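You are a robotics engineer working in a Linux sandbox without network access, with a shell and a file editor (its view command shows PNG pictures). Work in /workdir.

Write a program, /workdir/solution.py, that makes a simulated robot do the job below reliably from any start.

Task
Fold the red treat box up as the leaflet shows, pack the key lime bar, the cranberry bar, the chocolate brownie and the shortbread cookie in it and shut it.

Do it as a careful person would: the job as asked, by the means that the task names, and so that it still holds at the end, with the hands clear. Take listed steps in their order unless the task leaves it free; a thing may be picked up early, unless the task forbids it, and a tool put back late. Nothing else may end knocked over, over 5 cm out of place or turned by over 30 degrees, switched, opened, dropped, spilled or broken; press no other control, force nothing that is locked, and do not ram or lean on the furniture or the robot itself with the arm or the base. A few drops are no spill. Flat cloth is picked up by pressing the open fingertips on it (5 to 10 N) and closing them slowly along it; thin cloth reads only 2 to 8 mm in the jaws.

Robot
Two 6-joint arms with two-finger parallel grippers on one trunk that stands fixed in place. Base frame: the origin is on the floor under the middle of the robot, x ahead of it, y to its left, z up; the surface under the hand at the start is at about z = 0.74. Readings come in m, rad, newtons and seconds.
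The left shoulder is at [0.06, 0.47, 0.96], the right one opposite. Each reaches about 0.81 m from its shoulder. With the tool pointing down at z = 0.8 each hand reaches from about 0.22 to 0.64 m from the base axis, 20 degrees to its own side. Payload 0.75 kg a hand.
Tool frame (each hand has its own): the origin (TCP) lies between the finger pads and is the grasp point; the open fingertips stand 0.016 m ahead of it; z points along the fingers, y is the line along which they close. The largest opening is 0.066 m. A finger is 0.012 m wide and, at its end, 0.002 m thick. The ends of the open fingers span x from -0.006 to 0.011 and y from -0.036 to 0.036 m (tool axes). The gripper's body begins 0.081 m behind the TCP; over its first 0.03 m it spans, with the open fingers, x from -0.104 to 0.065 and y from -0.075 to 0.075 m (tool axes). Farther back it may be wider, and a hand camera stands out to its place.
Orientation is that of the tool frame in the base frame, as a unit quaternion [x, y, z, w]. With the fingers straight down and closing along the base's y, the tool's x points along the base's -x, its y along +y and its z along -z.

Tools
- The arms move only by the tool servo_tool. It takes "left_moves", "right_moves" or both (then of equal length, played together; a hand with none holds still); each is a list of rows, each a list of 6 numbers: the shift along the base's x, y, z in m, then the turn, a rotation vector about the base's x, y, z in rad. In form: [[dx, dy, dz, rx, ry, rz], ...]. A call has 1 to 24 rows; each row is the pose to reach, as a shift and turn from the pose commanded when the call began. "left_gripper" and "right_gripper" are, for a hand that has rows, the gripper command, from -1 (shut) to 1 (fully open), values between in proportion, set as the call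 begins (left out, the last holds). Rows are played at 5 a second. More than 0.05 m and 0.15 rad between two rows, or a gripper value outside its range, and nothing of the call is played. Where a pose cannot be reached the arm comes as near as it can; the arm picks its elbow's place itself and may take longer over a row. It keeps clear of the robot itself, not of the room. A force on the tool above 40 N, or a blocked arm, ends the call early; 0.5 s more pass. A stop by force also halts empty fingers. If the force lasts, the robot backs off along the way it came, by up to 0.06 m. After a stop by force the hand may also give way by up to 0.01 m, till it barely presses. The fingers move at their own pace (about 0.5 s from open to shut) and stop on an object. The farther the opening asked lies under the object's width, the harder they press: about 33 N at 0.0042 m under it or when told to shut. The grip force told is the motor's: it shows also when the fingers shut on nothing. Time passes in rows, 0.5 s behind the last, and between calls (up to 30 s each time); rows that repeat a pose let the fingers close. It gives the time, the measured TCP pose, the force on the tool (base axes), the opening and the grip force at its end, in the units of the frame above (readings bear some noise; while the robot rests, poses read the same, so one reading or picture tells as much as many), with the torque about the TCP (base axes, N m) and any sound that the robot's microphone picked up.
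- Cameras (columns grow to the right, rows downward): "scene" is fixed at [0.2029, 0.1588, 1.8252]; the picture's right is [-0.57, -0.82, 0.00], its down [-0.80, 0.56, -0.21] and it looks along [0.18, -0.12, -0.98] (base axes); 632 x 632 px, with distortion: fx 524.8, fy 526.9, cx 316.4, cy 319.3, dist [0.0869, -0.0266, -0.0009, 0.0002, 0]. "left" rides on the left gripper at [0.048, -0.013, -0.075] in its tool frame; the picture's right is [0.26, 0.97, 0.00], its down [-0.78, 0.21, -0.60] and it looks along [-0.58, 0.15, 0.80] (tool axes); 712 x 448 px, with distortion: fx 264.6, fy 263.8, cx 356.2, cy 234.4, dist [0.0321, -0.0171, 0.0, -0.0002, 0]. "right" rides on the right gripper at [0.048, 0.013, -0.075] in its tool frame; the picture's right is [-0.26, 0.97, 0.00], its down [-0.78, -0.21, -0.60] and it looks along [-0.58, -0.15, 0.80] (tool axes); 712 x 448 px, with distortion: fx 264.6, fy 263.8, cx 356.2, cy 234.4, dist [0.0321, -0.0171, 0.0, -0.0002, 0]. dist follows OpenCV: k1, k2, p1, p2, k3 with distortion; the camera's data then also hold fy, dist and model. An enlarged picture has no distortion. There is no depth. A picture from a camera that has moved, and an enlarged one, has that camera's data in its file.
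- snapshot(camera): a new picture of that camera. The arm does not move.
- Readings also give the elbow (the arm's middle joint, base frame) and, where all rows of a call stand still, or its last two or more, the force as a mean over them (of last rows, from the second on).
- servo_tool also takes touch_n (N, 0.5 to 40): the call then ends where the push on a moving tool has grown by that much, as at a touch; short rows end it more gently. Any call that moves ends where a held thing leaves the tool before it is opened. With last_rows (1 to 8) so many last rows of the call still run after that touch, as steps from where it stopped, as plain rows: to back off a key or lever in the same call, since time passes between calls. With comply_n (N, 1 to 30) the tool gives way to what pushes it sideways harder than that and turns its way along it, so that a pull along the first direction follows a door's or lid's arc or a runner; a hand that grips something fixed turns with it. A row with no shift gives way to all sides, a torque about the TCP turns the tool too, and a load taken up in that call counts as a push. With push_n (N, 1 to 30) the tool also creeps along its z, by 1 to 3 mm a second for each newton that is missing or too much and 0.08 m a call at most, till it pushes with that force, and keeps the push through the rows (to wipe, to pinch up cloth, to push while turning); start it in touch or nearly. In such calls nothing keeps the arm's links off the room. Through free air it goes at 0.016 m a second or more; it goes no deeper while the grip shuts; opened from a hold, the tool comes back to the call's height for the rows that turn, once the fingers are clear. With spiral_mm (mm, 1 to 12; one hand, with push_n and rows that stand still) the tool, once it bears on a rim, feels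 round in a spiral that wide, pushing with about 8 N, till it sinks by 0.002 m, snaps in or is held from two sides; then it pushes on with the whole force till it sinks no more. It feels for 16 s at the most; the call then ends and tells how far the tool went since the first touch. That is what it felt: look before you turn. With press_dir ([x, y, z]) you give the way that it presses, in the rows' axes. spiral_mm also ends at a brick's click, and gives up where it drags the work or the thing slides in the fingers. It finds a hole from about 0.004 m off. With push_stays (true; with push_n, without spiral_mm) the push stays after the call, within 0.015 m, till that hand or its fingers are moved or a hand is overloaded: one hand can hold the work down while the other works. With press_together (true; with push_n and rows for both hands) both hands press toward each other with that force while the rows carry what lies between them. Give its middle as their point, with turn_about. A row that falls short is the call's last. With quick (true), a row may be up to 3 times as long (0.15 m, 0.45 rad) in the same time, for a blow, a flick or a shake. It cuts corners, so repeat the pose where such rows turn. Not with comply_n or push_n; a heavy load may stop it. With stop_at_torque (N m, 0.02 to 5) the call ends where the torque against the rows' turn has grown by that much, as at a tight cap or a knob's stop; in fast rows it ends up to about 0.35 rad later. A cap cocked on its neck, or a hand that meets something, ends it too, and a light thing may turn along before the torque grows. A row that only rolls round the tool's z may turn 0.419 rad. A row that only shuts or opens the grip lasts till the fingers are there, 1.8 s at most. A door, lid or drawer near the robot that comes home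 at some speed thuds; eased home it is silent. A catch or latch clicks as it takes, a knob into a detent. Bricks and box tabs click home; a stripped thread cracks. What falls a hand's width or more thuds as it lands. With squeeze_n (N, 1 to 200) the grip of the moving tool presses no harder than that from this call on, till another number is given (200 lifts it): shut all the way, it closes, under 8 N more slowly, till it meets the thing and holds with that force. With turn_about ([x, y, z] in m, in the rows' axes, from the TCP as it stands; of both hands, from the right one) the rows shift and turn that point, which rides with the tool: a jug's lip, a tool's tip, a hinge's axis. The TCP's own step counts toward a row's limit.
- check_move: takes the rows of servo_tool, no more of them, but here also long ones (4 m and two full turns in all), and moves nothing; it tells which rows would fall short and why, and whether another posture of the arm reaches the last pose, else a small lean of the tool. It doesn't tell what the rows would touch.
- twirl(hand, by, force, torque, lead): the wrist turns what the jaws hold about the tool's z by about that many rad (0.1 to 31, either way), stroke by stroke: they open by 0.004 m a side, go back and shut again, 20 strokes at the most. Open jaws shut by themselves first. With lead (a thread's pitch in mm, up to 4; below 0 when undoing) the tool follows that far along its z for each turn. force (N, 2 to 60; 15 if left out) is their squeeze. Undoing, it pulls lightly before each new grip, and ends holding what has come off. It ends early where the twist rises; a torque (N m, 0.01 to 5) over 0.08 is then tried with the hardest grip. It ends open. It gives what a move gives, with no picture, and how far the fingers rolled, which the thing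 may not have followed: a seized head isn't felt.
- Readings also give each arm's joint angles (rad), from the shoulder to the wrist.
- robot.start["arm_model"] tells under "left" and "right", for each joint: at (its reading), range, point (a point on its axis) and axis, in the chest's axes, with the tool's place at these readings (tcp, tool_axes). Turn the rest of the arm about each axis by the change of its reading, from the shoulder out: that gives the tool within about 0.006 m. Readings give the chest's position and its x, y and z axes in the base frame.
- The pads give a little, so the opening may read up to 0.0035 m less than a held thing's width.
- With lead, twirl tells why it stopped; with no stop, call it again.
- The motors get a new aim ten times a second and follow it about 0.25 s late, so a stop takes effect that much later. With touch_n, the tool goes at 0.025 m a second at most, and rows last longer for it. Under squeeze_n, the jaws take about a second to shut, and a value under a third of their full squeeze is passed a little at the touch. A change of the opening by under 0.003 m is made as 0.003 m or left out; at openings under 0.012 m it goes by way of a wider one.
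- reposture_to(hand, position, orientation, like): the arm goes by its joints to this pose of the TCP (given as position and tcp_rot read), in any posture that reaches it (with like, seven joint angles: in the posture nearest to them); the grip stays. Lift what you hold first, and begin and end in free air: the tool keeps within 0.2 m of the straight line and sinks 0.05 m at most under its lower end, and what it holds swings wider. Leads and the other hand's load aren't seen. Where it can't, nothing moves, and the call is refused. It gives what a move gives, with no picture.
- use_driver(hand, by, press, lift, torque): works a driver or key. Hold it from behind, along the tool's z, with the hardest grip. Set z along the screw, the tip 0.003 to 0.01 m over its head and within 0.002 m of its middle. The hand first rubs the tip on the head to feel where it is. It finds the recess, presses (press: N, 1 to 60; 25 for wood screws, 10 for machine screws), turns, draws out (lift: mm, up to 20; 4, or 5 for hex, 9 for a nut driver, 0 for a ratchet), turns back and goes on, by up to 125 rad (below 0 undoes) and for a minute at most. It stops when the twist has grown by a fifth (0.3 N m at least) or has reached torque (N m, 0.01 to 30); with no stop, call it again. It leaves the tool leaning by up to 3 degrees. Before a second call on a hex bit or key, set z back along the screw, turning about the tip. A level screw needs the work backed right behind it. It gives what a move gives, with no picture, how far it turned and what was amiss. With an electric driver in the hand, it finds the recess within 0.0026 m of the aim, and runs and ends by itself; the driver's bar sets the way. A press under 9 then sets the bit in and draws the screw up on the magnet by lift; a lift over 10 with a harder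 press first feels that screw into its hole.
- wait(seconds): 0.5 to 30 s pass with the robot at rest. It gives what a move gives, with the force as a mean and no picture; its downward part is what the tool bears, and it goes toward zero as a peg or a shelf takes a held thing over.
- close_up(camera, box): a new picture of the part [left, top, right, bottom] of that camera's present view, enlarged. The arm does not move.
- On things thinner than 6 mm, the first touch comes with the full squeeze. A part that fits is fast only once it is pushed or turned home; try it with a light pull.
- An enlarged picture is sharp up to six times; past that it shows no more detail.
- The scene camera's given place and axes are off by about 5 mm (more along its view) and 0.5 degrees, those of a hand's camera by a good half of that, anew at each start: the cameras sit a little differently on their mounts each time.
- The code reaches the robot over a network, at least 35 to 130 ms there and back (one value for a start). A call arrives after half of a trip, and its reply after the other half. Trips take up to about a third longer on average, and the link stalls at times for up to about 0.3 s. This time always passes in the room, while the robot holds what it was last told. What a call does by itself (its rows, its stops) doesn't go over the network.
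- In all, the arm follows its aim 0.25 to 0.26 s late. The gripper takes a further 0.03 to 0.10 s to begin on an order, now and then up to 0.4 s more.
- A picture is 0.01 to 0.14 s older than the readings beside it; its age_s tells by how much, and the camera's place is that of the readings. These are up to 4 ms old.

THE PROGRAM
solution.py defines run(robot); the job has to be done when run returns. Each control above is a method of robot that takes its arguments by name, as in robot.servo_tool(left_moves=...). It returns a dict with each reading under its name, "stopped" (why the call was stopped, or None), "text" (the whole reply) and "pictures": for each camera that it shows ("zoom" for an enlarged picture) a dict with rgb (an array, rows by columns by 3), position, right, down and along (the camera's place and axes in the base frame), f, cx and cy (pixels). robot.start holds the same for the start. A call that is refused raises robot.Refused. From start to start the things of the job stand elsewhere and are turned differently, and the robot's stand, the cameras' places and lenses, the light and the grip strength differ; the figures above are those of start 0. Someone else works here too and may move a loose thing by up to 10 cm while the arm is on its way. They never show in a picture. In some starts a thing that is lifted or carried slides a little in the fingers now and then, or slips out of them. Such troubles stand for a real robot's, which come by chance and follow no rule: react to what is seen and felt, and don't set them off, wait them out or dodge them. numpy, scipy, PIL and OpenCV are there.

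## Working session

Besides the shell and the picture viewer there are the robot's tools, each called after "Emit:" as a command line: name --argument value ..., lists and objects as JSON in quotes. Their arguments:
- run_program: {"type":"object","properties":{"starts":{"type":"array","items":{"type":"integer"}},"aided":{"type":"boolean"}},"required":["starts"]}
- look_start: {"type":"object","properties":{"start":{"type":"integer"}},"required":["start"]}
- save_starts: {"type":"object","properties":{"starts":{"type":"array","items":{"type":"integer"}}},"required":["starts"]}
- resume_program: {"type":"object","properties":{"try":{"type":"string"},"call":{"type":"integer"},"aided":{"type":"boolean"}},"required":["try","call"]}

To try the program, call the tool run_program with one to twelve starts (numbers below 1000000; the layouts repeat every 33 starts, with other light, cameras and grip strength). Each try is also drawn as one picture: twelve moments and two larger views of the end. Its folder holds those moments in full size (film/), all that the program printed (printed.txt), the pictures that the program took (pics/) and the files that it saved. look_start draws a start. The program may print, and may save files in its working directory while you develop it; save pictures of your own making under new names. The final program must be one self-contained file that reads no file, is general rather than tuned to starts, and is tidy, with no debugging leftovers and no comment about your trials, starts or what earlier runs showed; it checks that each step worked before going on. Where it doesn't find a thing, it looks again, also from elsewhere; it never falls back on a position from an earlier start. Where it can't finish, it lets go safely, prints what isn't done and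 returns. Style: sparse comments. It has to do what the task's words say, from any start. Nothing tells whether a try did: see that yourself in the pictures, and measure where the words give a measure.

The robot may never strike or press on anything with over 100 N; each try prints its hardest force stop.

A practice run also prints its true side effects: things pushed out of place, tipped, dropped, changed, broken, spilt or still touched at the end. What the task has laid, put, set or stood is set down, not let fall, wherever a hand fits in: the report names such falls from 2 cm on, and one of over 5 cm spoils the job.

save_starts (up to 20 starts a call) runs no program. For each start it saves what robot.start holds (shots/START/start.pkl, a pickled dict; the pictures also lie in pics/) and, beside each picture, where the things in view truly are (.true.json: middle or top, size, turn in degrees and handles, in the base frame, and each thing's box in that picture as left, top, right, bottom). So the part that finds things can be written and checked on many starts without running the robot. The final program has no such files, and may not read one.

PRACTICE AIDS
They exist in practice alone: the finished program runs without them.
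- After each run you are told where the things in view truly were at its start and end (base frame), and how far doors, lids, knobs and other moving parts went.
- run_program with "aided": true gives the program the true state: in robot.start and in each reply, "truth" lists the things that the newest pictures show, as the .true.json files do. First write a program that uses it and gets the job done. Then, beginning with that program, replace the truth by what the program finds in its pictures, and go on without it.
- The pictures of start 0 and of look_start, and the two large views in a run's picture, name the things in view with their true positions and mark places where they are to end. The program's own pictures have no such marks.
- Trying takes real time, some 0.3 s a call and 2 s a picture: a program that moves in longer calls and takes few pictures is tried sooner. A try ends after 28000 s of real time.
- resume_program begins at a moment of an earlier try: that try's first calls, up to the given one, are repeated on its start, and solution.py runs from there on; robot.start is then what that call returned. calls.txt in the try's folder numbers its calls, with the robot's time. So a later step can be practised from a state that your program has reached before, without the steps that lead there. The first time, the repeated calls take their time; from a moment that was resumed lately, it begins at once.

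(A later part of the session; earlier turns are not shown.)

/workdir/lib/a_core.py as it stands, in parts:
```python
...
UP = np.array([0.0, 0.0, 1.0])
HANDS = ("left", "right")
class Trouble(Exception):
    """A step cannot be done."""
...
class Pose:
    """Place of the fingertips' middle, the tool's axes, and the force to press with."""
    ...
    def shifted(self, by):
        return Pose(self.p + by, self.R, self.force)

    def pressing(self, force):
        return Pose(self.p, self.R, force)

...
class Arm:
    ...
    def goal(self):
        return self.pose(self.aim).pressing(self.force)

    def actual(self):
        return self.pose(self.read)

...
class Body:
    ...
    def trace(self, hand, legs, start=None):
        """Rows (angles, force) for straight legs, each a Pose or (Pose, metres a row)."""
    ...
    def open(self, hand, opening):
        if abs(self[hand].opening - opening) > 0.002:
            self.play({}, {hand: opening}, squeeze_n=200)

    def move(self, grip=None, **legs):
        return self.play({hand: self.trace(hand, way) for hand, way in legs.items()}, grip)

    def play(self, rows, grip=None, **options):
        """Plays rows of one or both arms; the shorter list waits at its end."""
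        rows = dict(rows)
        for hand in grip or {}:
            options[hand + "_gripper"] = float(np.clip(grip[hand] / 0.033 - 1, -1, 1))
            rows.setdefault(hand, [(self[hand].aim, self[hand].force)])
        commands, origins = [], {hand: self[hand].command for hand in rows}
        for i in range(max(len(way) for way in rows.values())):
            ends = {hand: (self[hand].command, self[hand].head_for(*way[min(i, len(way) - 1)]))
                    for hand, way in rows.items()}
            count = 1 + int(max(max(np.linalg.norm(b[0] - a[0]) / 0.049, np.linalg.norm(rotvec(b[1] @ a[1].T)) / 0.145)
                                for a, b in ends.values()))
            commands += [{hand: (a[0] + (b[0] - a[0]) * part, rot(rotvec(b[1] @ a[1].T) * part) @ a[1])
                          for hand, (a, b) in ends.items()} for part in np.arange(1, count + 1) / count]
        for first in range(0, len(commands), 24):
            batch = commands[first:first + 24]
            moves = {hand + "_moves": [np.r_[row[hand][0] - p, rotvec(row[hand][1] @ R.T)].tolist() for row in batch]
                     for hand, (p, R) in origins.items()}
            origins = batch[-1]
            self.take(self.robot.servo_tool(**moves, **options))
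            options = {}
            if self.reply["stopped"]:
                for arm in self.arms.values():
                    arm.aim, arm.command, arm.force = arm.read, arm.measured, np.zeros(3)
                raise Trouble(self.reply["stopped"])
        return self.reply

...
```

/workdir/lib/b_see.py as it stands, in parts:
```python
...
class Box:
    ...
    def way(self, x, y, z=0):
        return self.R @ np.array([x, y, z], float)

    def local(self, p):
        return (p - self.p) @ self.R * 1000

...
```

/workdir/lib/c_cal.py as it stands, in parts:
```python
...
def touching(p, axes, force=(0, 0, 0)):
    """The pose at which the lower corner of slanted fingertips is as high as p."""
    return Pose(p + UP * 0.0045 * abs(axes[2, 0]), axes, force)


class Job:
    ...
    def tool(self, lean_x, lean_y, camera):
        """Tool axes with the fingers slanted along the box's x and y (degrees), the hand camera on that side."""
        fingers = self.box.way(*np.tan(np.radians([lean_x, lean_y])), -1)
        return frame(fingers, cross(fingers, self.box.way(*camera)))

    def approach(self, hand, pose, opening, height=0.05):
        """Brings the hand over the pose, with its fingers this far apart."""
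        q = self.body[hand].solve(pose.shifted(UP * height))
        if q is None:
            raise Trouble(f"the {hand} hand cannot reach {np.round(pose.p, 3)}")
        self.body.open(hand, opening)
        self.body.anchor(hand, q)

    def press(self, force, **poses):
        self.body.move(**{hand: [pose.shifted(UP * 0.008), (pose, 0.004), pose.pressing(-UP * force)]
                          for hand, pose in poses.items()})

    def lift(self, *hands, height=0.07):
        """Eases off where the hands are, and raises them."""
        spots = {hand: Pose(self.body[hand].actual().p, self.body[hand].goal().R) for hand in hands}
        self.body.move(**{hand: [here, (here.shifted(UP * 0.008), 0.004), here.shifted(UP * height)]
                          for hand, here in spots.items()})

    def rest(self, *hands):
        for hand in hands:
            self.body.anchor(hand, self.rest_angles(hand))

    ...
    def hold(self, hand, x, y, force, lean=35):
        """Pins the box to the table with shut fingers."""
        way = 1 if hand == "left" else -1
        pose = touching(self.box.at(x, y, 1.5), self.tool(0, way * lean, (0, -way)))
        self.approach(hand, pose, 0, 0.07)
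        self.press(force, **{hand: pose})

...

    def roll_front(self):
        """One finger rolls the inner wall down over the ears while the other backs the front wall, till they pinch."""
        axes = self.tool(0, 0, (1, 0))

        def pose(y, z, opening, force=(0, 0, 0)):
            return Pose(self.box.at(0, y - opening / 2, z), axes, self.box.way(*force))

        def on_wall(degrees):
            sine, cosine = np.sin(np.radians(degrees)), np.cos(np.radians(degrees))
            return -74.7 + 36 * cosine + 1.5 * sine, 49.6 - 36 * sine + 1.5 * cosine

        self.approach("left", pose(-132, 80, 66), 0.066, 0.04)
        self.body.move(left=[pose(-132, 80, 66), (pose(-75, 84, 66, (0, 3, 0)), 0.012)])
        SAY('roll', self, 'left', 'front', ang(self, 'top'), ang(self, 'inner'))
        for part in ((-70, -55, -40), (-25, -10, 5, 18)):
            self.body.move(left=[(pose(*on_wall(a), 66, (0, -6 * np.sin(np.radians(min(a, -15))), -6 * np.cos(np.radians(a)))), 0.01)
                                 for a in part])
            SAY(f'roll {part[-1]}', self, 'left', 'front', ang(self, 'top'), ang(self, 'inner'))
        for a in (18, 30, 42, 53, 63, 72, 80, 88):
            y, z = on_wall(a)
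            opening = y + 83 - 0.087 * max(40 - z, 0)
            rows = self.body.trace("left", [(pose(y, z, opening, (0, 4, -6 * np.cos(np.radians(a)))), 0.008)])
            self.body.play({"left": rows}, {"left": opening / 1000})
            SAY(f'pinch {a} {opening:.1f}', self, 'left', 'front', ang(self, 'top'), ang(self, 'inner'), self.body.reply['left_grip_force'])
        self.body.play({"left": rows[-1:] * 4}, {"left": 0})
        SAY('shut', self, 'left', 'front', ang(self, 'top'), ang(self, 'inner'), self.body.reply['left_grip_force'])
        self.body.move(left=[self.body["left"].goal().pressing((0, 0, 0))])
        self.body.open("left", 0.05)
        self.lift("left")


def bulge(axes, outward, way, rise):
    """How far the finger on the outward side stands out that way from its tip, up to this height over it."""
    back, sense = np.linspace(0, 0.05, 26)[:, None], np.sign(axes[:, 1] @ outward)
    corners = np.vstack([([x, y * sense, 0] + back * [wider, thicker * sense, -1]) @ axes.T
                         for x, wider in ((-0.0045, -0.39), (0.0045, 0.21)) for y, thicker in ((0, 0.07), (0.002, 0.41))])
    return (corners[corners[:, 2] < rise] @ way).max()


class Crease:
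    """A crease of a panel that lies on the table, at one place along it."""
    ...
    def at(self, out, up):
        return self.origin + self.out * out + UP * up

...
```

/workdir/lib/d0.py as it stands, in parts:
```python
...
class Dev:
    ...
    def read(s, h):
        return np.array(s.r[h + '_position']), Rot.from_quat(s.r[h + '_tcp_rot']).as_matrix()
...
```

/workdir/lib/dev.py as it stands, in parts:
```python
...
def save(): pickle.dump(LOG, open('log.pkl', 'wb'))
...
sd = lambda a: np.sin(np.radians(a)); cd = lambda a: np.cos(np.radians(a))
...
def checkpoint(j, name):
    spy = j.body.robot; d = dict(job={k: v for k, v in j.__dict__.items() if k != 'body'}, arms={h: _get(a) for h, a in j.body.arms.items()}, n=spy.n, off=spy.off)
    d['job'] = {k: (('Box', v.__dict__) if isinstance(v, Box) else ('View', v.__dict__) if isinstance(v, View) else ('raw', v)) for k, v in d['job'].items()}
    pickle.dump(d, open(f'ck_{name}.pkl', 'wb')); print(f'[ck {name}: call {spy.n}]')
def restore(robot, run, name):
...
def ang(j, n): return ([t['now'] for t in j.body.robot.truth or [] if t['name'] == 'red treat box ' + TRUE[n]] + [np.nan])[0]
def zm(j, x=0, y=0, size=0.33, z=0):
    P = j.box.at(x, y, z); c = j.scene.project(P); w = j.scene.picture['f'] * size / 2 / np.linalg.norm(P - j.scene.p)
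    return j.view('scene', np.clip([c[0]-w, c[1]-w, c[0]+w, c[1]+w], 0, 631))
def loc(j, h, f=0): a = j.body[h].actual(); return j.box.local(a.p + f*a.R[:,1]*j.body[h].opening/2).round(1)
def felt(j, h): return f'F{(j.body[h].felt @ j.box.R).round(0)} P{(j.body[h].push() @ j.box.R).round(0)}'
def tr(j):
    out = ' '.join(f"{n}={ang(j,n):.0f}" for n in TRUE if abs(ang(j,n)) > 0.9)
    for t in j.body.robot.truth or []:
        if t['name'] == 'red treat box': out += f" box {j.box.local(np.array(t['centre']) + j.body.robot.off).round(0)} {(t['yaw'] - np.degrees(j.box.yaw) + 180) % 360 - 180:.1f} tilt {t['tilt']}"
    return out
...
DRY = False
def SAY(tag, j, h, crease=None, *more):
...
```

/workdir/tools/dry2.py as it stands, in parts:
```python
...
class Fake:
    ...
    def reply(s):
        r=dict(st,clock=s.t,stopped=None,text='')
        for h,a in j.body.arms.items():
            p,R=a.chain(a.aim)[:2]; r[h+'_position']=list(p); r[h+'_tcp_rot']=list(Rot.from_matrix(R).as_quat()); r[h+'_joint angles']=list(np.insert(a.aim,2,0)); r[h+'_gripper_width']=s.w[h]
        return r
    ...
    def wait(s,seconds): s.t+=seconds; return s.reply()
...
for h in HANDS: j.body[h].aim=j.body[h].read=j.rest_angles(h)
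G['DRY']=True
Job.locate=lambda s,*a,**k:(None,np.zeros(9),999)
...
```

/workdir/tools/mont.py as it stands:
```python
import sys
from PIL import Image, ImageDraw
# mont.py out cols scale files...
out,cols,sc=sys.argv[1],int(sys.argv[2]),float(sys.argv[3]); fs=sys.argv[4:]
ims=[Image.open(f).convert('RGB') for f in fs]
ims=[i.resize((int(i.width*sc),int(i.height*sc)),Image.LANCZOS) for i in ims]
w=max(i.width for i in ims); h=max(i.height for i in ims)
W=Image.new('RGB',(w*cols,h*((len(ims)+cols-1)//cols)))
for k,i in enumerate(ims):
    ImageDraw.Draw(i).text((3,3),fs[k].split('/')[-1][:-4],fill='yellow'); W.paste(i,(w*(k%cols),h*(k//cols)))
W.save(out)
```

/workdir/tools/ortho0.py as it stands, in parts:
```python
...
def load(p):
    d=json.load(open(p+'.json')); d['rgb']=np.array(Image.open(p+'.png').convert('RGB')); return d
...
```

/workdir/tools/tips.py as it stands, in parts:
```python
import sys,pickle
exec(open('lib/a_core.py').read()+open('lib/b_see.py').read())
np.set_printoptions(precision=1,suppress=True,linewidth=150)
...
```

```bash
cd /workdir
python - <<'EOF'
s=open('lib/c_cal.py').read()
a=s.index('    def roll_front('); b=s.index('def bulge(')
s=s[:a]+'''    def roll_front(self):
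        """One finger rolls the inner wall down over the ears while the other backs the front wall, till they pinch."""
        axes = self.tool(15, 0, (1, 0))

        def pose(y, z, opening=66, force=(0, 0, 0)):
            return Pose(self.box.at(-35, y - opening / 2, z), axes, self.box.way(*force))

        def on_wall(degrees):
            sine, cosine = np.sin(np.radians(degrees)), np.cos(np.radians(degrees))
            return -75.5 + 38 * cosine + 1.5 * sine, max(52 - 38 * sine + 1.5 * cosine, 17)

        self.approach("left", pose(-132, 82), 0.066, 0.04)
        self.body.move(left=[pose(-132, 82), (pose(-75, 86, 66, (0, 3, 0)), 0.012), *[
            (pose(*on_wall(a), 66, (0, -5 * np.sin(np.radians(min(a, -15))), -5 * np.cos(np.radians(a)))), 0.008)
            for a in (-70, -55, -40, -25, -10, 5, 20)]])
        SAY('roll', self, 'left', 'front', ang(self, 'top'), ang(self, 'inner'))
        for a in (20, 35, 50, 62, 73, 82, 90):
            y, z = on_wall(a)
            opening = y + 82.5
            rows = self.body.trace("left", [(pose(y, z, opening, (0, 3 * (a < 55), -4 * (a < 55))), 0.006)])
            self.body.play({"left": rows}, {"left": opening / 1000}, slips=True)
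            SAY(f'pinch {a} {opening:.1f}', self, 'left', 'front', ang(self, 'top'), ang(self, 'inner'), self.body.reply['left_grip_force'])
        self.body.grip("left", 0, 14)
        SAY('shut', self, 'left', 'front', ang(self, 'top'), ang(self, 'inner'), self.body.reply['left_grip_force'])

    def seat_tabs(self):
        """Presses on the top of the pinched wall till its tabs click into the floor."""
        self.lift("right")
        wall = self.box.local(self.body["left"].actual().p)[1]
        pose = touching(self.box.at(45, wall + 0.5, 53), self.tool(-18, -38, (0, 1)))
        self.approach("right", pose, 0, 0.03)
        self.press(8, right=pose)
        for force in (12, 18, 24, 30):
            self.body.move(right=[pose.shifted(-UP * 0.002).pressing(-UP * force)])
            zm(self, 0, -80, 0.22, 30)
            SAY(f'seat {force}', self, 'right', 'front', ang(self, 'top'), ang(self, 'inner'), self.body['left'].opening)
        self.lift("right", height=0.04)
        self.rest("right")
        self.body.open("left", 0.04)
        self.lift("left")


'''+s[b:]
open('lib/c_cal.py','w').write(s)
s=open('lib/a_core.py').read()
s=s.replace('''    def move(self, grip=None, **legs):''','''    def grip(self, hand, opening, force):
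        self.play({hand: [(self[hand].aim, self[hand].force)] * 5}, {hand: opening}, slips=True, squeeze_n=force)

    def move(self, grip=None, **legs):''')
s=s.replace("def play(self, rows, grip=None, **options):","def play(self, rows, grip=None, slips=False, **options):")
s=s.replace('''                raise Trouble(self.reply["stopped"])
''','''                if slips and "left the tool" in self.reply["stopped"]:
                    break
                raise Trouble(self.reply["stopped"])
''')
open('lib/a_core.py','w').write(s)
EOF
./mk exp/none.py; sed -i "s/^G\['DRY'\]=True/G['DRY']=True; G['zm']=lambda *a:None/" tools/dry2.py
for y in 0.125 0.1; do python tools/dry2.py "0.417,$y,181" "j.box.angles.update({n:88 for n in NAMES if 'ear' in n.split()[-1] or 'side' in n or n in ('front','top','inner')})" "j.hold('right',0,62,20,42)" "j.roll_front()" "j.seat_tabs()"; done; grep -n "held thing" -r runs/031_start18/printed.txt | head -2; python - <<'EOF'
import pickle
log=pickle.load(open('/workdir/runs/031_start18/log.pkl','rb'))
for n,k,r in log:
    if r.get('stopped'): print(r['stopped']); print(r['text'])
EOF
```

```text
j.box.angles.update({n:88 for n in NAMES if 'ear'  0s 
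j.hold('right',0,62,20,42) 7s table=30 box=29 leaflet=136 lim=13 reach=71 platform=143 hands=256 q4=35 -dq=-4
j.roll_front() 15s table=92 box=45 leaflet=61 lim=21 reach=73 platform=216 hands=43 q4=73 -dq=-3
TROUBLE the right hand cannot reach [0.371 0.202 0.796]
j.seat_tabs() 2s table=30 box=29 leaflet=136 q4=35 lim=13 reach=71 platform=143 -dq=-4 hands=64
j.box.angles.update({n:88 for n in NAMES if 'ear'  0s 
j.hold('right',0,62,20,42) 7s table=30 box=29 leaflet=136 lim=17 reach=89 platform=143 hands=278 q4=34 -dq=-4
j.roll_front() 15s table=92 box=45 leaflet=61 lim=18 reach=60 platform=216 hands=43 q4=75 -dq=-3
j.seat_tabs() 17s table=30 box=29 leaflet=62 q4=33 lim=8[seat_tabs:821] reach=24 platform=71 -dq=-4 hands=20[rest:668<seat_tabs:825]
9:T stopped in row 1 (left hand): the held thing left the tool; 
10:p108 w9.7 g3.2 [ -1.6 -78.2  18.7] e [0. 0. 0.] F [-2.  2.  2.] [90.2, 63.4, 115.0, 88.1, 88.0, 89.8, 89.8] e held thing left the tool; the commanded pose is now the measured one
stopped in row 1 (left hand): the held thing left the tool; the commanded pose is now the measured one
clock: 360.4
left_position: [0.4204, 0.2015, 0.7764]
left_tcp_rot: [-0.015, 1.0, -0.002, 0.01]
left_force: [2.3, -2.2, 1.5]
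left_wrist_torque: [0.14, 0.11, -0.03]
left_gripper_width: 0.0097
left_grip_force: 3.2
left_joint angles: [0.644, 0.604, 0.0, 1.684, -0.014, 0.834, 0.682]
left_elbow: [0.2349, 0.3379, 1.1729]
right_position: [0.415, 0.0574, 0.7606]
right_tcp_rot: [0.701, -0.62, -0.252, -0.245]
right_force: [-1.7, -2.0, 1.2]
right_wrist_torque: [0.01, -0.08, -0.07]
right_gripper_width: 0.0
right_grip_force: 18.7
right_joint angles: [0.827, 1.002, 0.0, 1.131, 0.88, 0.672, -1.485]
right_elbow: [0.2531, -0.2598, 1.0712]
left joints allow a turn about the tool's z of: [3.665, -2.269]
chest position: [0.0, -0.0, 0.96]
chest axes: [[1.0, 0.0, 0.0002], [0.0, 1.0, 0.0001], [-0.0002, -0.0001, 1.0]]
stopped in row 1 (left hand): the held thing left the tool; the commanded pose is now the measured one
```

```bash
cd /workdir && sed -i 's/self.tool(-18, -38, (0, 1))/self.tool(-20, -47, (0, 1))/' lib/c_cal.py && cat > exp/e17.py <<'EOF'
def run(robot):
    j = restore(robot, '027_start18', 'raised'); b = j.body
    try:
        j.roll_front(); checkpoint(j, 'pinched')
        j.seat_tabs(); j.rest(*HANDS); zm(j, 0, -80, 0.25, 30); print(tr(j), *EXTRA); checkpoint(j, 'rolled')
    finally: save()
EOF
./mk exp/e17.py; python tools/dry2.py "0.417,0.126,181" "j.box.angles.update({n:88 for n in NAMES if 'ear' in n.split()[-1] or 'side' in n or n in ('front','top','inner')})" "j.hold('right',0,62,20,42)" "j.roll_front()" "j.seat_tabs()"
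```

```text
j.box.angles.update({n:88 for n in NAMES if 'ear'  0s 
j.hold('right',0,62,20,42) 7s table=30 box=29 leaflet=136 lim=13 reach=71 platform=143 hands=255 q4=35 -dq=-4
j.roll_front() 15s table=92 box=45 leaflet=61 lim=21 reach=74 platform=216 hands=43 q4=73 -dq=-3
j.seat_tabs() 17s table=30 box=19 leaflet=62 q4=25 lim=5[seat_tabs:821] reach=23 platform=68 -dq=-4 hands=20[rest:668<seat_tabs:825]
```

Emit:
resume_program --try "runs/027_start18" --call 160 --aided true

```text
start 18: the program ran to its end; ended at 381 s after 28 calls; force stops 0; side effects: none; picture: runs/032_start18/film.png
truly, at the start (base frame, m): red treat box middle [0.424, 0.149, 0.741], turned -175.0 degrees; key lime bar middle [0.431, 0.468, 0.749], turned -144.0 degrees; red treat box inside top [0.424, 0.148, 0.743], turned -175.0 degrees; cranberry bar middle [0.326, 0.401, 0.749], turned -169.0 degrees; chocolate brownie middle [0.588, 0.349, 0.749], turned 123.0 degrees; shortbread cookie middle [0.48, -0.237, 0.749], turned 94.0 degrees; red treat box right back ear middle [0.323, 0.035, 0.741], turned to 0.0 degrees (shut 90.0, open 0.0); red treat box right lid wing middle [0.342, -0.068, 0.741], turned to 0.0 degrees (shut 90.0, open 0.0); red treat box inner wall middle [0.41, 0.309, 0.741], turned to 0.0 degrees (shut 90.0, open 0.0); red treat box wall top middle [0.412, 0.282, 0.741], turned to -0.0 degrees (shut 90.0, open 0.0); red treat box right side middle [0.314, 0.14, 0.741], turned to 0.0 degrees (shut 90.0, open 0.0); red treat box front wall middle [0.415, 0.255, 0.741], turned to -0.0 degrees (shut 90.0, open 0.0); red treat box back wall middle [0.433, 0.044, 0.741], turned to -0.0 degrees (shut 90.0, open 0.0); red treat box lid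 middle [0.442, -0.056, 0.741], turned to 0.0 degrees (shut 90.0, open 0.0); red treat box left front ear middle [0.525, 0.266, 0.741], turned to -0.0 degrees (shut 90.0, open 0.0); red treat box right front ear middle [0.304, 0.247, 0.741], turned to -0.0 degrees (shut 90.0, open 0.0)
truly, at the end (base frame, m): red treat box middle [0.421, 0.132, 0.741], turned -179.0 degrees; key lime bar middle [0.431, 0.468, 0.749], turned -144.0 degrees; red treat box inside top [0.421, 0.13, 0.743], turned -179.0 degrees; cranberry bar middle [0.326, 0.401, 0.749], turned -169.0 degrees; chocolate brownie middle [0.588, 0.349, 0.749], turned 123.0 degrees; shortbread cookie middle [0.48, -0.237, 0.749], turned 94.0 degrees; red treat box wall top middle [0.418, 0.242, 0.783], turned to 34.8 degrees (shut 90.0, open 0.0); red treat box inner wall middle [0.419, 0.221, 0.796], turned to 70.0 degrees (shut 90.0, open 0.0); red treat box right front ear middle [0.359, 0.212, 0.768], turned to 83.5 degrees (shut 90.0, open 0.0); red treat box front wall middle [0.418, 0.228, 0.761], turned to 52.9 degrees (shut 90.0, open 0.0); red treat box left front ear middle [0.48, 0.216, 0.769], turned to 81.2 degrees (shut 90.0, open 0.0); red treat box right side middle [0.332, 0.13, 0.766], turned to 84.8 degrees (shut 90.0, open 0.0); red treat box lid flap middle [0.427, -0.17, 0.742], turned to 0.1 degrees (shut 90.0, open 0.0); red treat box left side middle [0.511, 0.134, 0.765], turned to 81.6 degrees (shut 90.0, open 0.0); red treat box right lid wing middle [0.325, -0.08, 0.742], turned to 0.3 degrees (shut 90.0, open 0.0); red treat box right back ear middle [0.36, 0.047, 0.768], turned to 79.3 degrees (shut 90.0, open 0.0)
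truly, parts that move: red treat box right back ear turns from 90 (shut) to 0 (open) degrees: 0 at the start, 0 to 79.5 on the way, 79.3 at the end; red treat box right lid wing turns from 90 (shut) to 0 (open) degrees: 0 at the start, 0 to 0.3 on the way, 0.3 at the end; red treat box inner wall turns from 90 (shut) to 0 (open) degrees: 0 at the start, 0 to 121.6 on the way, 70 at the end; red treat box wall top turns from 90 (shut) to 0 (open) degrees: -0 at the start, -0 to 62 on the way, 34.8 at the end; red treat box right side turns from 90 (shut) to 0 (open) degrees: 0 at the start, 0 to 88.1 on the way, 84.8 at the end; red treat box front wall turns from 90 (shut) to 0 (open) degrees: -0 at the start, -0 to 91.3 on the way, 52.9 at the end; red treat box back wall turns from 90 (shut) to 0 (open) degrees: -0 at the start, -1.2 to 0.3 on the way, 0 at the end; red treat box lid turns from 90 (shut) to 0 (open) degrees: 0 at the start, -0.3 to 0 on the way, -0.3 at the end
roll t351 w65.1 [ -33.5 -104.4   46.6] e [2. 0. 7.] F [ 1. -3. 17.] 91.3 24.7 77.2
pinch 20 43.2 t352 w44.0 [-32.6 -82.2  39.4] e [ 2.  1. -1.] F [ 10. -10.   5.] 90.9 36.0 76.9 1.3
pinch 35 39.0 t353 w39.4 [-33.4 -82.2  34.7] e [2. 1. 3.] F [-3. -0. 12.] 90.8 35.0 86.0 1.9
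pinch 50 32.6 t355 w33.2 [-33.5 -82.6  30.1] e [1. 0. 6.] F [ 3. -3. 16.] 90.7 35.4 96.8 5.3
pinch 62 26.2 t356 w27.3 [-34.4 -82.6  26.9] e [1. 0. 8.] F [-1.  0. 14.] 90.6 39.3 103.9 5.6
pinch 73 19.5 t357 w21.6 [-34.7 -83.2  25.8] e [0. 0. 9.] F [-3.  3. 12.] 89.3 43.5 109.1 15.1
pinch 82 13.8 t358 w15.4 [-34.8 -82.7  25.3] e [0. 1. 8.] F [-6.  3.  5.] 89.6 49.9 114.5 11.1
pinch 90 8.5 t360 w10.5 [-35.3 -82.6  23. ] e [-0.  1.  6.] F [-3.  2.  3.] 90.5 53.2 121.6 8.1
shut t362 w8.6 [-35.4 -82.6  22.8] e [-0. -0.  6.] F [ 4. -0. -0.] 90.6 57.2 121.3 13.0
[ck pinched: call 170]
seat 12 t368 w0.0 [ 50.1 -81.3  52.6] e [ 5. -3. -1.] F [ 6.  8. 15.] 90.5 60.1 119.4 0.0084
seat 18 t369 w0.0 [ 49.8 -81.4  52.4] e [ 5. -3. -2.] F [ 7. 11. 20.] 90.5 60.4 119.0 0.0084
seat 24 t370 w0.0 [ 49.9 -81.4  52.3] e [ 5. -3. -2.] F [ 2.  2. 27.] 90.5 60.7 118.8 0.0084
seat 30 t370 w0.0 [ 49.9 -81.5  52.2] e [ 5. -3. -2.] F [ 4.  7. 31.] 90.4 61.8 117.7 0.0084
near side=85 far side=82 near front ear=84 far front ear=81 near back ear=79 front=53 top=35 inner=70 box [-4. -7.  0.] -0.1 tilt 0
[ck rolled: call 188]
```

```bash
cd /workdir
cat > exp/e18.py <<'EOF'
def roll_p(j, show):
    b = j.body; w = 0.064
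    def pose(a, push, down=0, r=36, lean=None, extra=0):
        lean = np.interp(a, [-70, 20], [20, -17]) if lean is None else lean
        axes = j.tool(-36, lean, (0.1, -1)); n = j.box.way(0, sd(a), cd(a))
        tip = j.box.at(26, -75.5 + r * cd(a), 54 - r * sd(a) + extra) + n * (0.0015 + 0.0045 * abs(n @ axes[:, 0]))
        up = axes[:, 1] * np.sign(axes[2, 1])
        return Pose(tip + up * w / 2, axes, -n * push - UP * down)
    start = pose(-90, 0, r=28).shifted(j.box.way(0, -0.05))
    j.approach('left', start, w, 0.04)
    b.move(left=[start, (pose(-85, 3, r=30), 0.012), *[(pose(a, 5), 0.008) for a in (-65, -45, -25, -10, 5, 20)]]); show('roll')
    holder = b['right'].goal()
    for a, push in ((40, 6), (60, 6), (75, 7), (90, 8)):
        b.move(left=[(pose(a, push, extra=np.interp(a, [60, 90], [0, 4])), 0.006)], right=[holder.pressing(holder.force + j.box.way(0, 0.6 * push * sd(a)))]); show(a)
    for down in (8, 14, 20, 26, 30):
        b.move(left=[(pose(90, 8, down, extra=-2), 0.003)]); show(f'down{down}')
    b.wait(3); show('wait')

def run(robot):
    j = restore(robot, '027_start18', 'raised'); b = j.body
    def show(tag):
        if DRY: return
        zm(j, 0, -80, 0.22, 30); a = b['left']
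        print(tag, loc(j,'left',1), loc(j,'left',-1), 'e', ((a.actual().p-a.goal().p)@j.box.R*1000).round(0), 'F', (a.felt@j.box.R).round(0), [ang(j, n) for n in ('front','top','inner','near side','near front ear')], *EXTRA); EXTRA.clear()
    try:
        j.lift('right', height=0.02); j.hold('right', -30, 66, 24, 44)
        roll_p(j, show); checkpoint(j, 'pressed')
        b.move(left=[b['left'].actual()], right=[b['right'].goal().pressing(-UP * 20)])
        b.move(left=[b['left'].goal().shifted(j.box.way(0, 0.01, 0.006))]); show('off'); j.lift('left'); j.lift('right'); j.rest(*HANDS); zm(j, 0, -80, 0.25, 30); print(tr(j)); checkpoint(j, 'rolled')
    finally: save()
EOF
./mk exp/e18.py; python tools/dry2.py "0.417,0.126,181" "j.box.angles.update({n:88 for n in NAMES if 'ear' in n.split()[-1] or 'side' in n or n in ('front','top','inner')})" "j.hold('right',-30,66,20,44)" "roll_p(j,lambda t:None)" 
```

```text
j.box.angles.update({n:88 for n in NAMES if 'ear'  0s 
j.hold('right',-30,66,20,44) 7s table=27 box=25 leaflet=105 lim=10 reach=56 platform=173 hands=273 q4=39 -dq=-4
roll_p(j,lambda t:None) 19s table=27 box=16 leaflet=105 lim=10 reach=56 platform=86 hands=28[roll_p:944] q4=6[roll_p:941] -dq=-46[roll_p:941]
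```

```bash
cd /workdir && sed -i 's/np.interp(a, \[-70, 20\], \[20, -17\]) if lean is None else lean/np.interp(a, [-70, 0], [-5, -17])/' exp/e18.py && ./mk exp/e18.py; python tools/dry2.py "0.417,0.126,181" "j.box.angles.update({n:88 for n in NAMES if 'ear' in n.split()[-1] or 'side' in n or n in ('front','top','inner')})" "j.hold('right',-30,68,20,44)" "roll_p(j,lambda t:None)" 
```

```text
j.box.angles.update({n:88 for n in NAMES if 'ear'  0s 
j.hold('right',-30,68,20,44) 7s table=27 box=25 leaflet=105 lim=10 reach=57 platform=173 hands=274 q4=39 -dq=-4
roll_p(j,lambda t:None) 19s table=27 box=16 leaflet=105 lim=10 reach=57 platform=86 hands=28[roll_p:941] q4=33 -dq=-6
```

```bash
cd /workdir && sed -i "s/j.hold('right', -30, 66, 24, 44)/j.hold('right', -30, 68, 24, 44)/" exp/e18.py && ./mk exp/e18.py
```

```text
(no output)
```

Emit:
resume_program --try "runs/027_start18" --call 160 --aided true

```text
start 18: the program crashed; ended at 378 s after 32 calls; force stops 1, the hardest at 42 N; side effects: none; picture: runs/033_start18/film.png
truly, at the start (base frame, m): red treat box middle [0.424, 0.149, 0.741], turned -175.0 degrees; key lime bar middle [0.431, 0.468, 0.749], turned -144.0 degrees; red treat box inside top [0.424, 0.148, 0.743], turned -175.0 degrees; cranberry bar middle [0.326, 0.401, 0.749], turned -169.0 degrees; chocolate brownie middle [0.588, 0.349, 0.749], turned 123.0 degrees; shortbread cookie middle [0.48, -0.237, 0.749], turned 94.0 degrees; red treat box right back ear middle [0.323, 0.035, 0.741], turned to 0.0 degrees (shut 90.0, open 0.0); red treat box right lid wing middle [0.342, -0.068, 0.741], turned to 0.0 degrees (shut 90.0, open 0.0); red treat box inner wall middle [0.41, 0.309, 0.741], turned to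 0.0 degrees (shut 90.0, open 0.0); red treat box wall top middle [0.412, 0.282, 0.741], turned to -0.0 degrees (shut 90.0, open 0.0); red treat box right side middle [0.314, 0.14, 0.741], turned to 0.0 degrees (shut 90.0, open 0.0); red treat box front wall middle [0.415, 0.255, 0.741], turned to -0.0 degrees (shut 90.0, open 0.0); red treat box back wall middle [0.433, 0.044, 0.741], turned to -0.0 degrees (shut 90.0, open 0.0); red treat box lid middle [0.442, -0.056, 0.741], turned to 0.0 degrees (shut 90.0, open 0.0); red treat box left front ear middle [0.525, 0.266, 0.741], turned to -0.0 degrees (shut 90.0, open 0.0); red treat box right front ear middle [0.304, 0.247, 0.741], turned to -0.0 degrees (shut 90.0, open 0.0)
truly, at the end (base frame, m): red treat box middle [0.426, 0.14, 0.742], turned -179.0 degrees; key lime bar middle [0.431, 0.468, 0.749], turned -144.0 degrees; red treat box inside top [0.426, 0.138, 0.743], turned -179.0 degrees; cranberry bar middle [0.326, 0.401, 0.749], turned -169.0 degrees; chocolate brownie middle [0.588, 0.349, 0.749], turned 123.0 degrees; shortbread cookie middle [0.48, -0.237, 0.749], turned 94.0 degrees; red treat box left back ear middle [0.494, 0.05, 0.769], turned to 62.2 degrees (shut 90.0, open 0.0); red treat box left side middle [0.516, 0.141, 0.765], turned to 81.6 degrees (shut 90.0, open 0.0); red treat box back wall middle [0.428, 0.034, 0.741], turned to -0.0 degrees (shut 90.0, open 0.0); red treat box right back ear middle [0.365, 0.056, 0.768], turned to 79.4 degrees (shut 90.0, open 0.0); red treat box right side middle [0.338, 0.139, 0.766], turned to 84.7 degrees (shut 90.0, open 0.0); red treat box inner wall middle [0.425, 0.232, 0.8], turned to 65.1 degrees (shut 90.0, open 0.0); red treat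 box left front ear middle [0.487, 0.223, 0.769], turned to 81.1 degrees (shut 90.0, open 0.0); red treat box lid middle [0.429, -0.066, 0.741], turned to 0.0 degrees (shut 90.0, open 0.0); red treat box front wall middle [0.425, 0.236, 0.761], turned to 52.8 degrees (shut 90.0, open 0.0); red treat box wall top middle [0.425, 0.251, 0.783], turned to 27.4 degrees (shut 90.0, open 0.0)
truly, parts that move: red treat box right back ear turns from 90 (shut) to 0 (open) degrees: 0 at the start, 0 to 79.5 on the way, 79.4 at the end; red treat box right lid wing turns from 90 (shut) to 0 (open) degrees: 0 at the start, 0 to 0.3 on the way, 0.3 at the end; red treat box inner wall turns from 90 (shut) to 0 (open) degrees: 0 at the start, 0 to 110.9 on the way, 65.1 at the end; red treat box wall top turns from 90 (shut) to 0 (open) degrees: -0 at the start, -0 to 47 on the way, 27.4 at the end; red treat box right side turns from 90 (shut) to 0 (open) degrees: 0 at the start, 0 to 86.7 on the way, 84.7 at the end; red treat box front wall turns from 90 (shut) to 0 (open) degrees: -0 at the start, -0 to 91.1 on the way, 52.8 at the end; red treat box back wall turns from 90 (shut) to 0 (open) degrees: -0 at the start, -0 to 0.3 on the way, -0 at the end; red treat box lid turns from 90 (shut) to 0 (open) degrees: 0 at the start, -0.3 to 0 on the way, 0 at the end
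8, 89.3]
down8 [-21.  -62.7  60. ] [ 30.1 -57.1  20.6] e [ 4. 12.  5.] F [ 2. 10. 16.] [88.9, 44.4, 108.6, 85.8, 89.4]
down14 [-21.5 -64.3  58.3] [ 29.1 -58.4  19.5] e [ 3. 11.  4.] F [-2. 12. 21.] [89.0, 46.4, 109.2, 86.3, 89.4]
down20 [-21.3 -66.1  57.1] [ 28.7 -59.5  19. ] e [3. 9. 3.] F [-2. 11. 26.] [89.1, 46.9, 110.2, 86.5, 89.5]
down26 [-20.7 -66.5  55.9] [ 28.8 -59.7  18.5] e [3. 9. 2.] F [-5. 17. 32.] [89.2, 47.0, 110.6, 86.5, 89.5]
down30 [-20.5 -67.   55.2] [ 28.9 -60.   18.2] e [4. 9. 1.] F [-4. 14. 36.] [89.2, 47.0, 110.9, 86.5, 89.5]
wait [-22.9 -67.2  58.1] [ 29.  -59.7  19.1] e [2. 9. 3.] F [ 1. -1.  3.] [89.1, 46.8, 109.6, 86.7, 89.5] stops so far: 1, the hardest at 42 N s are from after the stop); the commanded pose is now the measured one
[ck pressed: call 186]
off [-35.7 -13.9 104.8] [11.  -6.2 64.7] e [-15.  43.  40.] F [ 4. -8.  1.] [52.8, 27.4, 65.1, 84.7, 83.4] stops so far: 1, the hardest at 42 N stops so far: 1, the hardest at 42 N
Traceback (most recent call last):
  File "solution.py", line 959, in run
    b.move(left=[b['left'].goal().shifted(j.box.way(0, 0.01, 0.006))]); show('off'); j.lift('left'); j.lift('right'); j.rest(*HANDS); zm(j, 0, -80, 0.25, 30); print(tr(j)); checkpoint(j, 'rolled')
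                                                                                                                      ~~~~~~^^^^^^^^
  File "solution.py", line 668, in rest
    self.body.anchor(hand, self.rest_angles(hand))
    ~~~~~~~~~~~~~~~~^^^^^^^^^^^^^^^^^^^^^^^^^^^^^^
  File "solution.py", line 220, in anchor
    self.take(self.robot.reposture_to(hand=hand, position=p.tolist(), like=np.insert(q, 2, 0).tolist(),
              ~~~~~~~~~~~~~~~~~~~~~~~^^^^^^^^^^^^^^^^^^^^^^^^^^^^^^^^^^^^^^^^^^^^^^^^^^^^^^^^^^^^^^^^^^
  File "solution.py", line 863, in call
    r = getattr(s.robot, name)(**kw); s.n += 1
Refused: it found no way there; nothing moved
```

```bash
cd /workdir && head -8 runs/033_start18/printed.txt; ls runs/033_start18/pics/*.png | wc -l; python tools/mont.py view/m.png 4 0.5 $(ls runs/033_start18/pics/*zoom.png | tail -12 | sed -n '1p;2p;3p;4p;5p;6p;10p;12p'); python - <<'EOF'
import pickle
log=pickle.load(open('/workdir/runs/033_start18/log.pkl','rb'))
for n,k,r in log:
    if 'stop' in r.get('text','') and n=='wait': print(r['stopped']); print(r['text'])
EOF
```

```text
roll [-22.1 -49.5  86.2] [ 29.5 -44.9  46.8] e [ 3. -4.  3.] F [ 4. -2. 18.] [91.0, 22.5, 82.1, 80.6, 93.1]
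40 [-22.3 -51.3  80.8] [ 29.2 -46.5  41.3] e [ 3. -1.  8.] F [ 7.  1. 23.] [90.9, 25.2, 89.5, 81.7, 92.6]
60 [-22.1 -52.1  75.5] [ 28.8 -48.   35.7] e [ 3.  6. 11.] F [ 6.  7. 23.] [90.7, 29.1, 95.7, 82.9, 92.3]
75 [-22.9 -56.9  71.8] [ 28.5 -51.7  31.9] e [ 2.  9. 10.] F [-1. 15.  7.] [88.3, 35.7, 98.7, 84.0, 89.3]
90 [-23.5 -61.7  71.9] [ 27.9 -56.3  31.5] e [ 2. 13. 10.] F [-4. 17.  2.] [88.5, 38.6, 102.5, 84.8, 89.3]
down8 [-21.  -62.7  60. ] [ 30.1 -57.1  20.6] e [ 4. 12.  5.] F [ 2. 10. 16.] [88.9, 44.4, 108.6, 85.8, 89.4]
down14 [-21.5 -64.3  58.3] [ 29.1 -58.4  19.5] e [ 3. 11.  4.] F [-2. 12. 21.] [89.0, 46.4, 109.2, 86.3, 89.4]
down20 [-21.3 -66.1  57.1] [ 28.7 -59.5  19. ] e [3. 9. 3.] F [-2. 11. 26.] [89.1, 46.9, 110.2, 86.5, 89.5]
13
stopped (left hand): the force on the tool passed its limit at 42 N (the readings are from after the stop); the commanded pose is now the measured one
clock: 370.3
left_position: [0.4012, 0.1756, 0.7924]
left_tcp_rot: [0.594, 0.739, 0.274, 0.163]
left_force: [-0.6, 0.7, 3.0]
left_mean force: [4.96, -13.62, 37.1]
left_wrist_torque: [-0.04, 0.17, 0.01]
left_gripper_width: 0.0653
left_grip_force: 0.0
left_joint angles: [0.976, 0.571, 0.0, 1.866, -0.965, 0.796, 0.353]
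left_elbow: [0.179, 0.2939, 1.1799]
right_position: [0.45, 0.0488, 0.7605]
right_tcp_rot: [0.695, -0.618, -0.26, -0.259]
right_force: [-3.8, -3.5, 1.9]
right_mean force: [-0.57, 4.23, 24.16]
right_wrist_torque: [0.05, -0.17, -0.05]
right_gripper_width: 0.0
right_grip_force: 17.9
right_joint angles: [0.764, 1.061, 0.0, 1.025, 0.894, 0.73, -1.515]
right_elbow: [0.2699, -0.2682, 1.054]
chest position: [-0.0001, 0.0, 0.9601]
chest axes: [[1.0, 0.0, 0.0001], [0.0, 1.0, 0.0001], [-0.0001, -0.0001, 1.0]]
stops so far: 1, the hardest at 42 N
stopped (left hand): the force on the tool passed its limit at 42 N (the readings are from after the stop); the commanded pose is now the measured one
```

View /workdir/view/m.png

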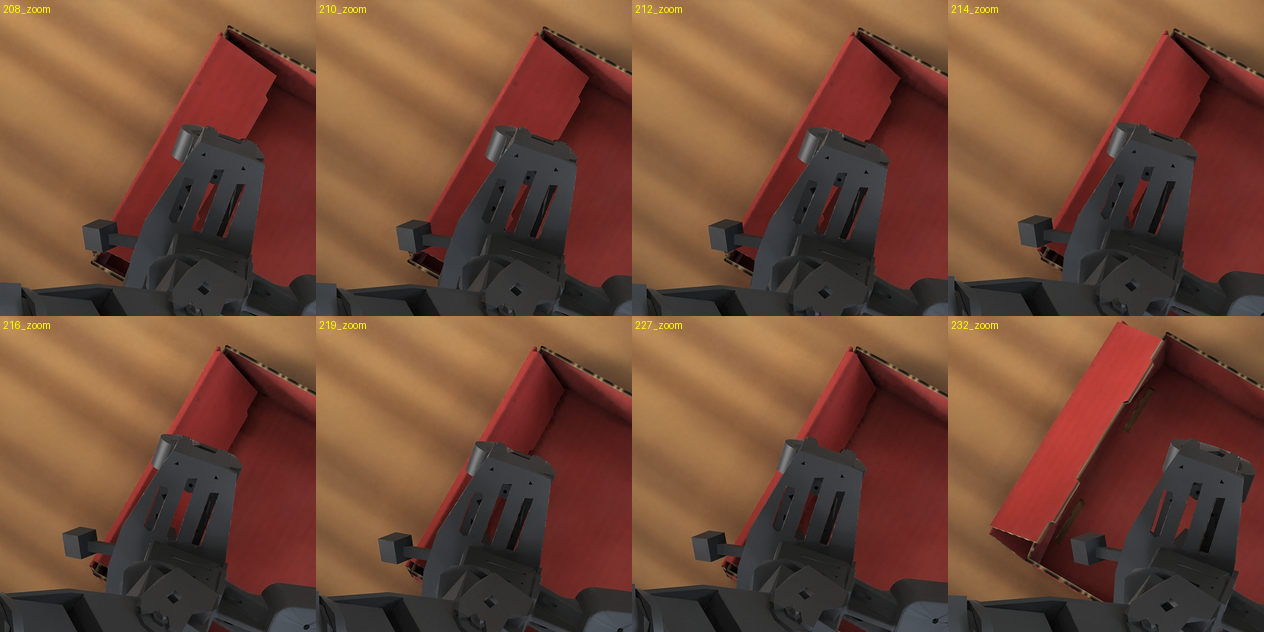

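```bash
cd /workdir
cat > exp/e19.py <<'EOF'
def roll_s(j, show, T=92):
    b = j.body
    def pose(front, top, inner, d, lean, push, pinch=False, back=0):
        f, t, i = front, front + top, front + top + inner
        y = -81.5 - 48.1 * cd(f) - 6.8 * cd(t) - d * cd(i) - 2 * sd(i)
        z = 1.5 + 48.1 * sd(f) + 6.8 * sd(t) + d * sd(i) - 2 * cd(i)
        opening = 66
        if pinch: opening = max(y + 82.5, (y + 82.5) * cd(lean) - (50.5 - z) * sd(lean) - 0.087 * max(42 - z, 0))
        return Pose(j.box.at(0, y - opening / 2 * cd(lean), z - opening / 2 * sd(lean)), j.tool(0, lean, (1, 0)), j.box.way(0, push * sd(i) + back, push * cd(i))), opening
    start = pose(45, 28, 4, 8, 35, 0)[0]
    j.approach("left", start.shifted(j.box.way(0, -0.01)), 0.066, 0.05)
    b.move(left=[start, *[(pose(f, 30, 6, 8, 35, p)[0], 0.01) for f, p in ((60, 1), (75, 3), (90, 5))]]); show('in')
    for ts in (((45, 30, 11), (60, 25, 15), (75, 20, 16)), ((T, 15, 16),)):
        b.move(left=[(pose(90, t, 12, 8, lean, push, back=2)[0], 0.003) for t, lean, push in ts]); show(ts[-1][0])
    b.wait(3); show('dwelt')
    b.move(left=[(pose(90, 88, inner, d, lean, push, back=2)[0], 0.005) for inner, d, lean, push in ((12, 20, 10, 7), (14, 36, 0, 4), (25, 39, 0, 4))]); show('slid')
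    for inner, lean in ((25, 0), (40, -6), (53, -11), (64, -14)):
        p, opening = pose(90, 88, inner, 39, lean, 4, True, 4 * sd(inner))
        b.play({'left': b.trace("left", [(p, 0.006)])}, {"left": opening / 1000}, slips=True); show(f'p{inner} {opening:.1f}')
    p = p.pressing((0, 0, 0)).shifted(j.box.way(0, -cd(14), sd(14)) * (opening - 12) / 2000)
    b.play({'left': b.trace("left", [(p, 0.002)])}, {"left": 0}, slips=True, squeeze_n=200); show('shut')
    b.wait(1); show('shut')
    if not DRY: checkpoint(j, 'shut')
    b.grip('left', 0, 6); show('light')
    b.play({'left': b.trace("left", [(Pose(j.box.at(0, -78.3, 14), j.tool(0, -3, (1, 0)), -UP * 5), 0.003)])}, slips=True); show('down')

def run(robot):
    j = restore(robot, '027_start18', 'raised'); b = j.body
    def show(tag):
        if DRY: return
        zm(j, 0, -80, 0.22, 30); a = b['left']
        print(tag, f'w{a.opening*1000:.1f} g{b.reply["left_grip_force"]}', loc(j,'left',-1), 'e', ((a.actual().p-a.goal().p)@j.box.R*1000).round(0), 'F', (a.felt@j.box.R).round(0), [ang(j, n) for n in ('front','top','inner','near side','near front ear')], *[e[-40:] for e in EXTRA]); EXTRA.clear()
    try:
        j.lift('right', height=0.02); j.hold('right', 0, 50, 24, 42)
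        roll_s(j, show); checkpoint(j, 'pressed')
        b.move(left=[b["left"].goal().pressing((0, 0, 0))]); b.open("left", 0.05); show('open'); j.lift('left'); j.lift('right'); j.rest(*HANDS); zm(j, 0, -80, 0.25, 30); print(tr(j)); checkpoint(j, 'rolled')
    finally: save()
EOF
./mk exp/e19.py; python tools/dry2.py "0.417,0.126,181" "j.box.angles.update({n:88 for n in NAMES if 'ear' in n.split()[-1] or 'side' in n or n in ('front','top','inner')})" "j.hold('right',0,50,20,42)" "roll_s(j,lambda t:None)" 
```

```text
j.box.angles.update({n:88 for n in NAMES if 'ear'  0s 
j.hold('right',0,50,20,42) 7s table=30 box=29 leaflet=137 lim=12 reach=62 platform=143 hands=245 q4=36 -dq=-4
roll_s(j,lambda t:None) 23s table=59 box=50 leaflet=131 lim=29 reach=120 platform=153 hands=25[roll_s:949] q4=38 -dq=-5
```

Emit:
resume_program --try "runs/027_start18" --call 160 --aided true

```text
start 18: the program crashed; ended at 363 s after 13 calls; force stops 1, the hardest at 40 N; side effects: treat box is still touched; treat box inner is still touched; picture: runs/034_start18/film.png
truly, at the start (base frame, m): red treat box middle [0.424, 0.149, 0.741], turned -175.0 degrees; key lime bar middle [0.431, 0.468, 0.749], turned -144.0 degrees; red treat box inside top [0.424, 0.148, 0.743], turned -175.0 degrees; cranberry bar middle [0.326, 0.401, 0.749], turned -169.0 degrees; chocolate brownie middle [0.588, 0.349, 0.749], turned 123.0 degrees; shortbread cookie middle [0.48, -0.237, 0.749], turned 94.0 degrees; red treat box right back ear middle [0.323, 0.035, 0.741], turned to 0.0 degrees (shut 90.0, open 0.0); red treat box right lid wing middle [0.342, -0.068, 0.741], turned to 0.0 degrees (shut 90.0, open 0.0); red treat box inner wall middle [0.41, 0.309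, 0.741], turned to 0.0 degrees (shut 90.0, open 0.0); red treat box wall top middle [0.412, 0.282, 0.741], turned to -0.0 degrees (shut 90.0, open 0.0); red treat box right side middle [0.314, 0.14, 0.741], turned to 0.0 degrees (shut 90.0, open 0.0); red treat box front wall middle [0.415, 0.255, 0.741], turned to -0.0 degrees (shut 90.0, open 0.0); red treat box back wall middle [0.433, 0.044, 0.741], turned to -0.0 degrees (shut 90.0, open 0.0); red treat box lid middle [0.442, -0.056, 0.741], turned to 0.0 degrees (shut 90.0, open 0.0); red treat box left front ear middle [0.525, 0.266, 0.741], turned to -0.0 degrees (shut 90.0, open 0.0); red treat box right front ear middle [0.304, 0.247, 0.741], turned to -0.0 degrees (shut 90.0, open 0.0)
truly, at the end (base frame, m): red treat box middle [0.421, 0.125, 0.741], turned -180.0 degrees; key lime bar middle [0.431, 0.468, 0.749], turned -144.0 degrees; red treat box inside top [0.421, 0.124, 0.743], turned -180.0 degrees; cranberry bar middle [0.326, 0.401, 0.749], turned -169.0 degrees; chocolate brownie middle [0.588, 0.349, 0.749], turned 123.0 degrees; shortbread cookie middle [0.48, -0.237, 0.749], turned 94.0 degrees; red treat box wall top middle [0.421, 0.202, 0.79], turned to 73.9 degrees (shut 90.0, open 0.0); red treat box inner wall middle [0.421, 0.175, 0.792], turned to 12.7 degrees (shut 90.0, open 0.0); red treat box front wall middle [0.421, 0.206, 0.766], turned to 91.3 degrees (shut 90.0, open 0.0); red treat box back wall middle [0.422, 0.019, 0.742], turned to 0.2 degrees (shut 90.0, open 0.0); red treat box right back ear middle [0.36, 0.042, 0.767], turned to 79.5 degrees (shut 90.0, open 0.0); red treat box left back ear middle [0.484, 0.041, 0.767], turned to 77.4 degrees (shut 90.0, open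 0.0); red treat box left front ear middle [0.482, 0.194, 0.767], turned to 109.7 degrees (shut 90.0, open 0.0); red treat box right front ear middle [0.36, 0.193, 0.767], turned to 109.7 degrees (shut 90.0, open 0.0); red treat box right side middle [0.333, 0.125, 0.766], turned to 86.0 degrees (shut 90.0, open 0.0); red treat box left side middle [0.51, 0.126, 0.766], turned to 86.0 degrees (shut 90.0, open 0.0)
truly, parts that move: red treat box right back ear turns from 90 (shut) to 0 (open) degrees: 0 at the start, 0 to 79.5 on the way, 79.5 at the end; red treat box right lid wing turns from 90 (shut) to 0 (open) degrees: 0 at the start, 0 to 0 on the way, 0 at the end; red treat box inner wall turns from 90 (shut) to 0 (open) degrees: 0 at the start, 0 to 12.8 on the way, 12.7 at the end; red treat box wall top turns from 90 (shut) to 0 (open) degrees: -0 at the start, -0 to 73.9 on the way, 73.9 at the end; red treat box right side turns from 90 (shut) to 0 (open) degrees: 0 at the start, 0 to 86 on the way, 86 at the end; red treat box front wall turns from 90 (shut) to 0 (open) degrees: -0 at the start, -0 to 92.8 on the way, 91.3 at the end; red treat box back wall turns from 90 (shut) to 0 (open) degrees: -0 at the start, -0 to 0.3 on the way, 0.2 at the end; red treat box lid turns from 90 (shut) to 0 (open) degrees: 0 at the start, -0.3 to 0 on the way, -0.1 at the end
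in w65.9 g0.0 [ -0.4 -73.   63. ] e [-0.  2. -0.] F [ 6. -6.  5.] [91.4, 31.6, 4.6, 79.1, 95.9]
75 w65.9 g0.1 [ -0.5 -65.5  55.4] e [-0.  2.  1.] F [ 4. -5. 14.] [92.8, 57.2, 11.6, 80.6, 107.1]
92 w65.9 g0.7 [ -0.6 -65.   52.3] e [-1.  2.  3.] F [ 8. -3. 21.] [92.1, 66.9, 12.2, 83.5, 109.4]
dwelt w65.9 g0.2 [ -0.6 -65.2  51. ] e [-1.  1.  2.] F [ 5. -1. 19.] [91.6, 71.3, 12.2, 84.9, 109.9]
Traceback (most recent call last):
  File "solution.py", line 965, in run
    roll_s(j, show); checkpoint(j, 'pressed')
    ~~~~~~^^^^^^^^^
  File "solution.py", line 946, in roll_s
    b.move(left=[(pose(90, 88, inner, d, lean, push, back=2)[0], 0.005) for inner, d, lean, push in ((12, 20, 10, 7), (14, 36, 0, 4), (25, 39, 0, 4))]); show('slid')
    ~~~~~~^^^^^^^^^^^^^^^^^^^^^^^^^^^^^^^^^^^^^^^^^^^^^^^^^^^^^^^^^^^^^^^^^^^^^^^^^^^^^^^^^^^^^^^^^^^^^^^^^^^^^^^^^^^^^^^^^^^^^^^^^^^^^^^^^^^^^^^^^^^^^
  File "solution.py", line 261, in move
    return self.play({hand: self.trace(hand, way) for hand, way in legs.items()}, grip)
           ~~~~~~~~~^^^^^^^^^^^^^^^^^^^^^^^^^^^^^^^^^^^^^^^^^^^^^^^^^^^^^^^^^^^^^^^^^^^
  File "solution.py", line 289, in play
    raise Trouble(self.reply["stopped"])
<run_path>.Trouble: stopped in row 9 (left hand): the force on the tool passed its limit at 40 N (the readings are from after the stop); the commanded pose is now the measured one
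```

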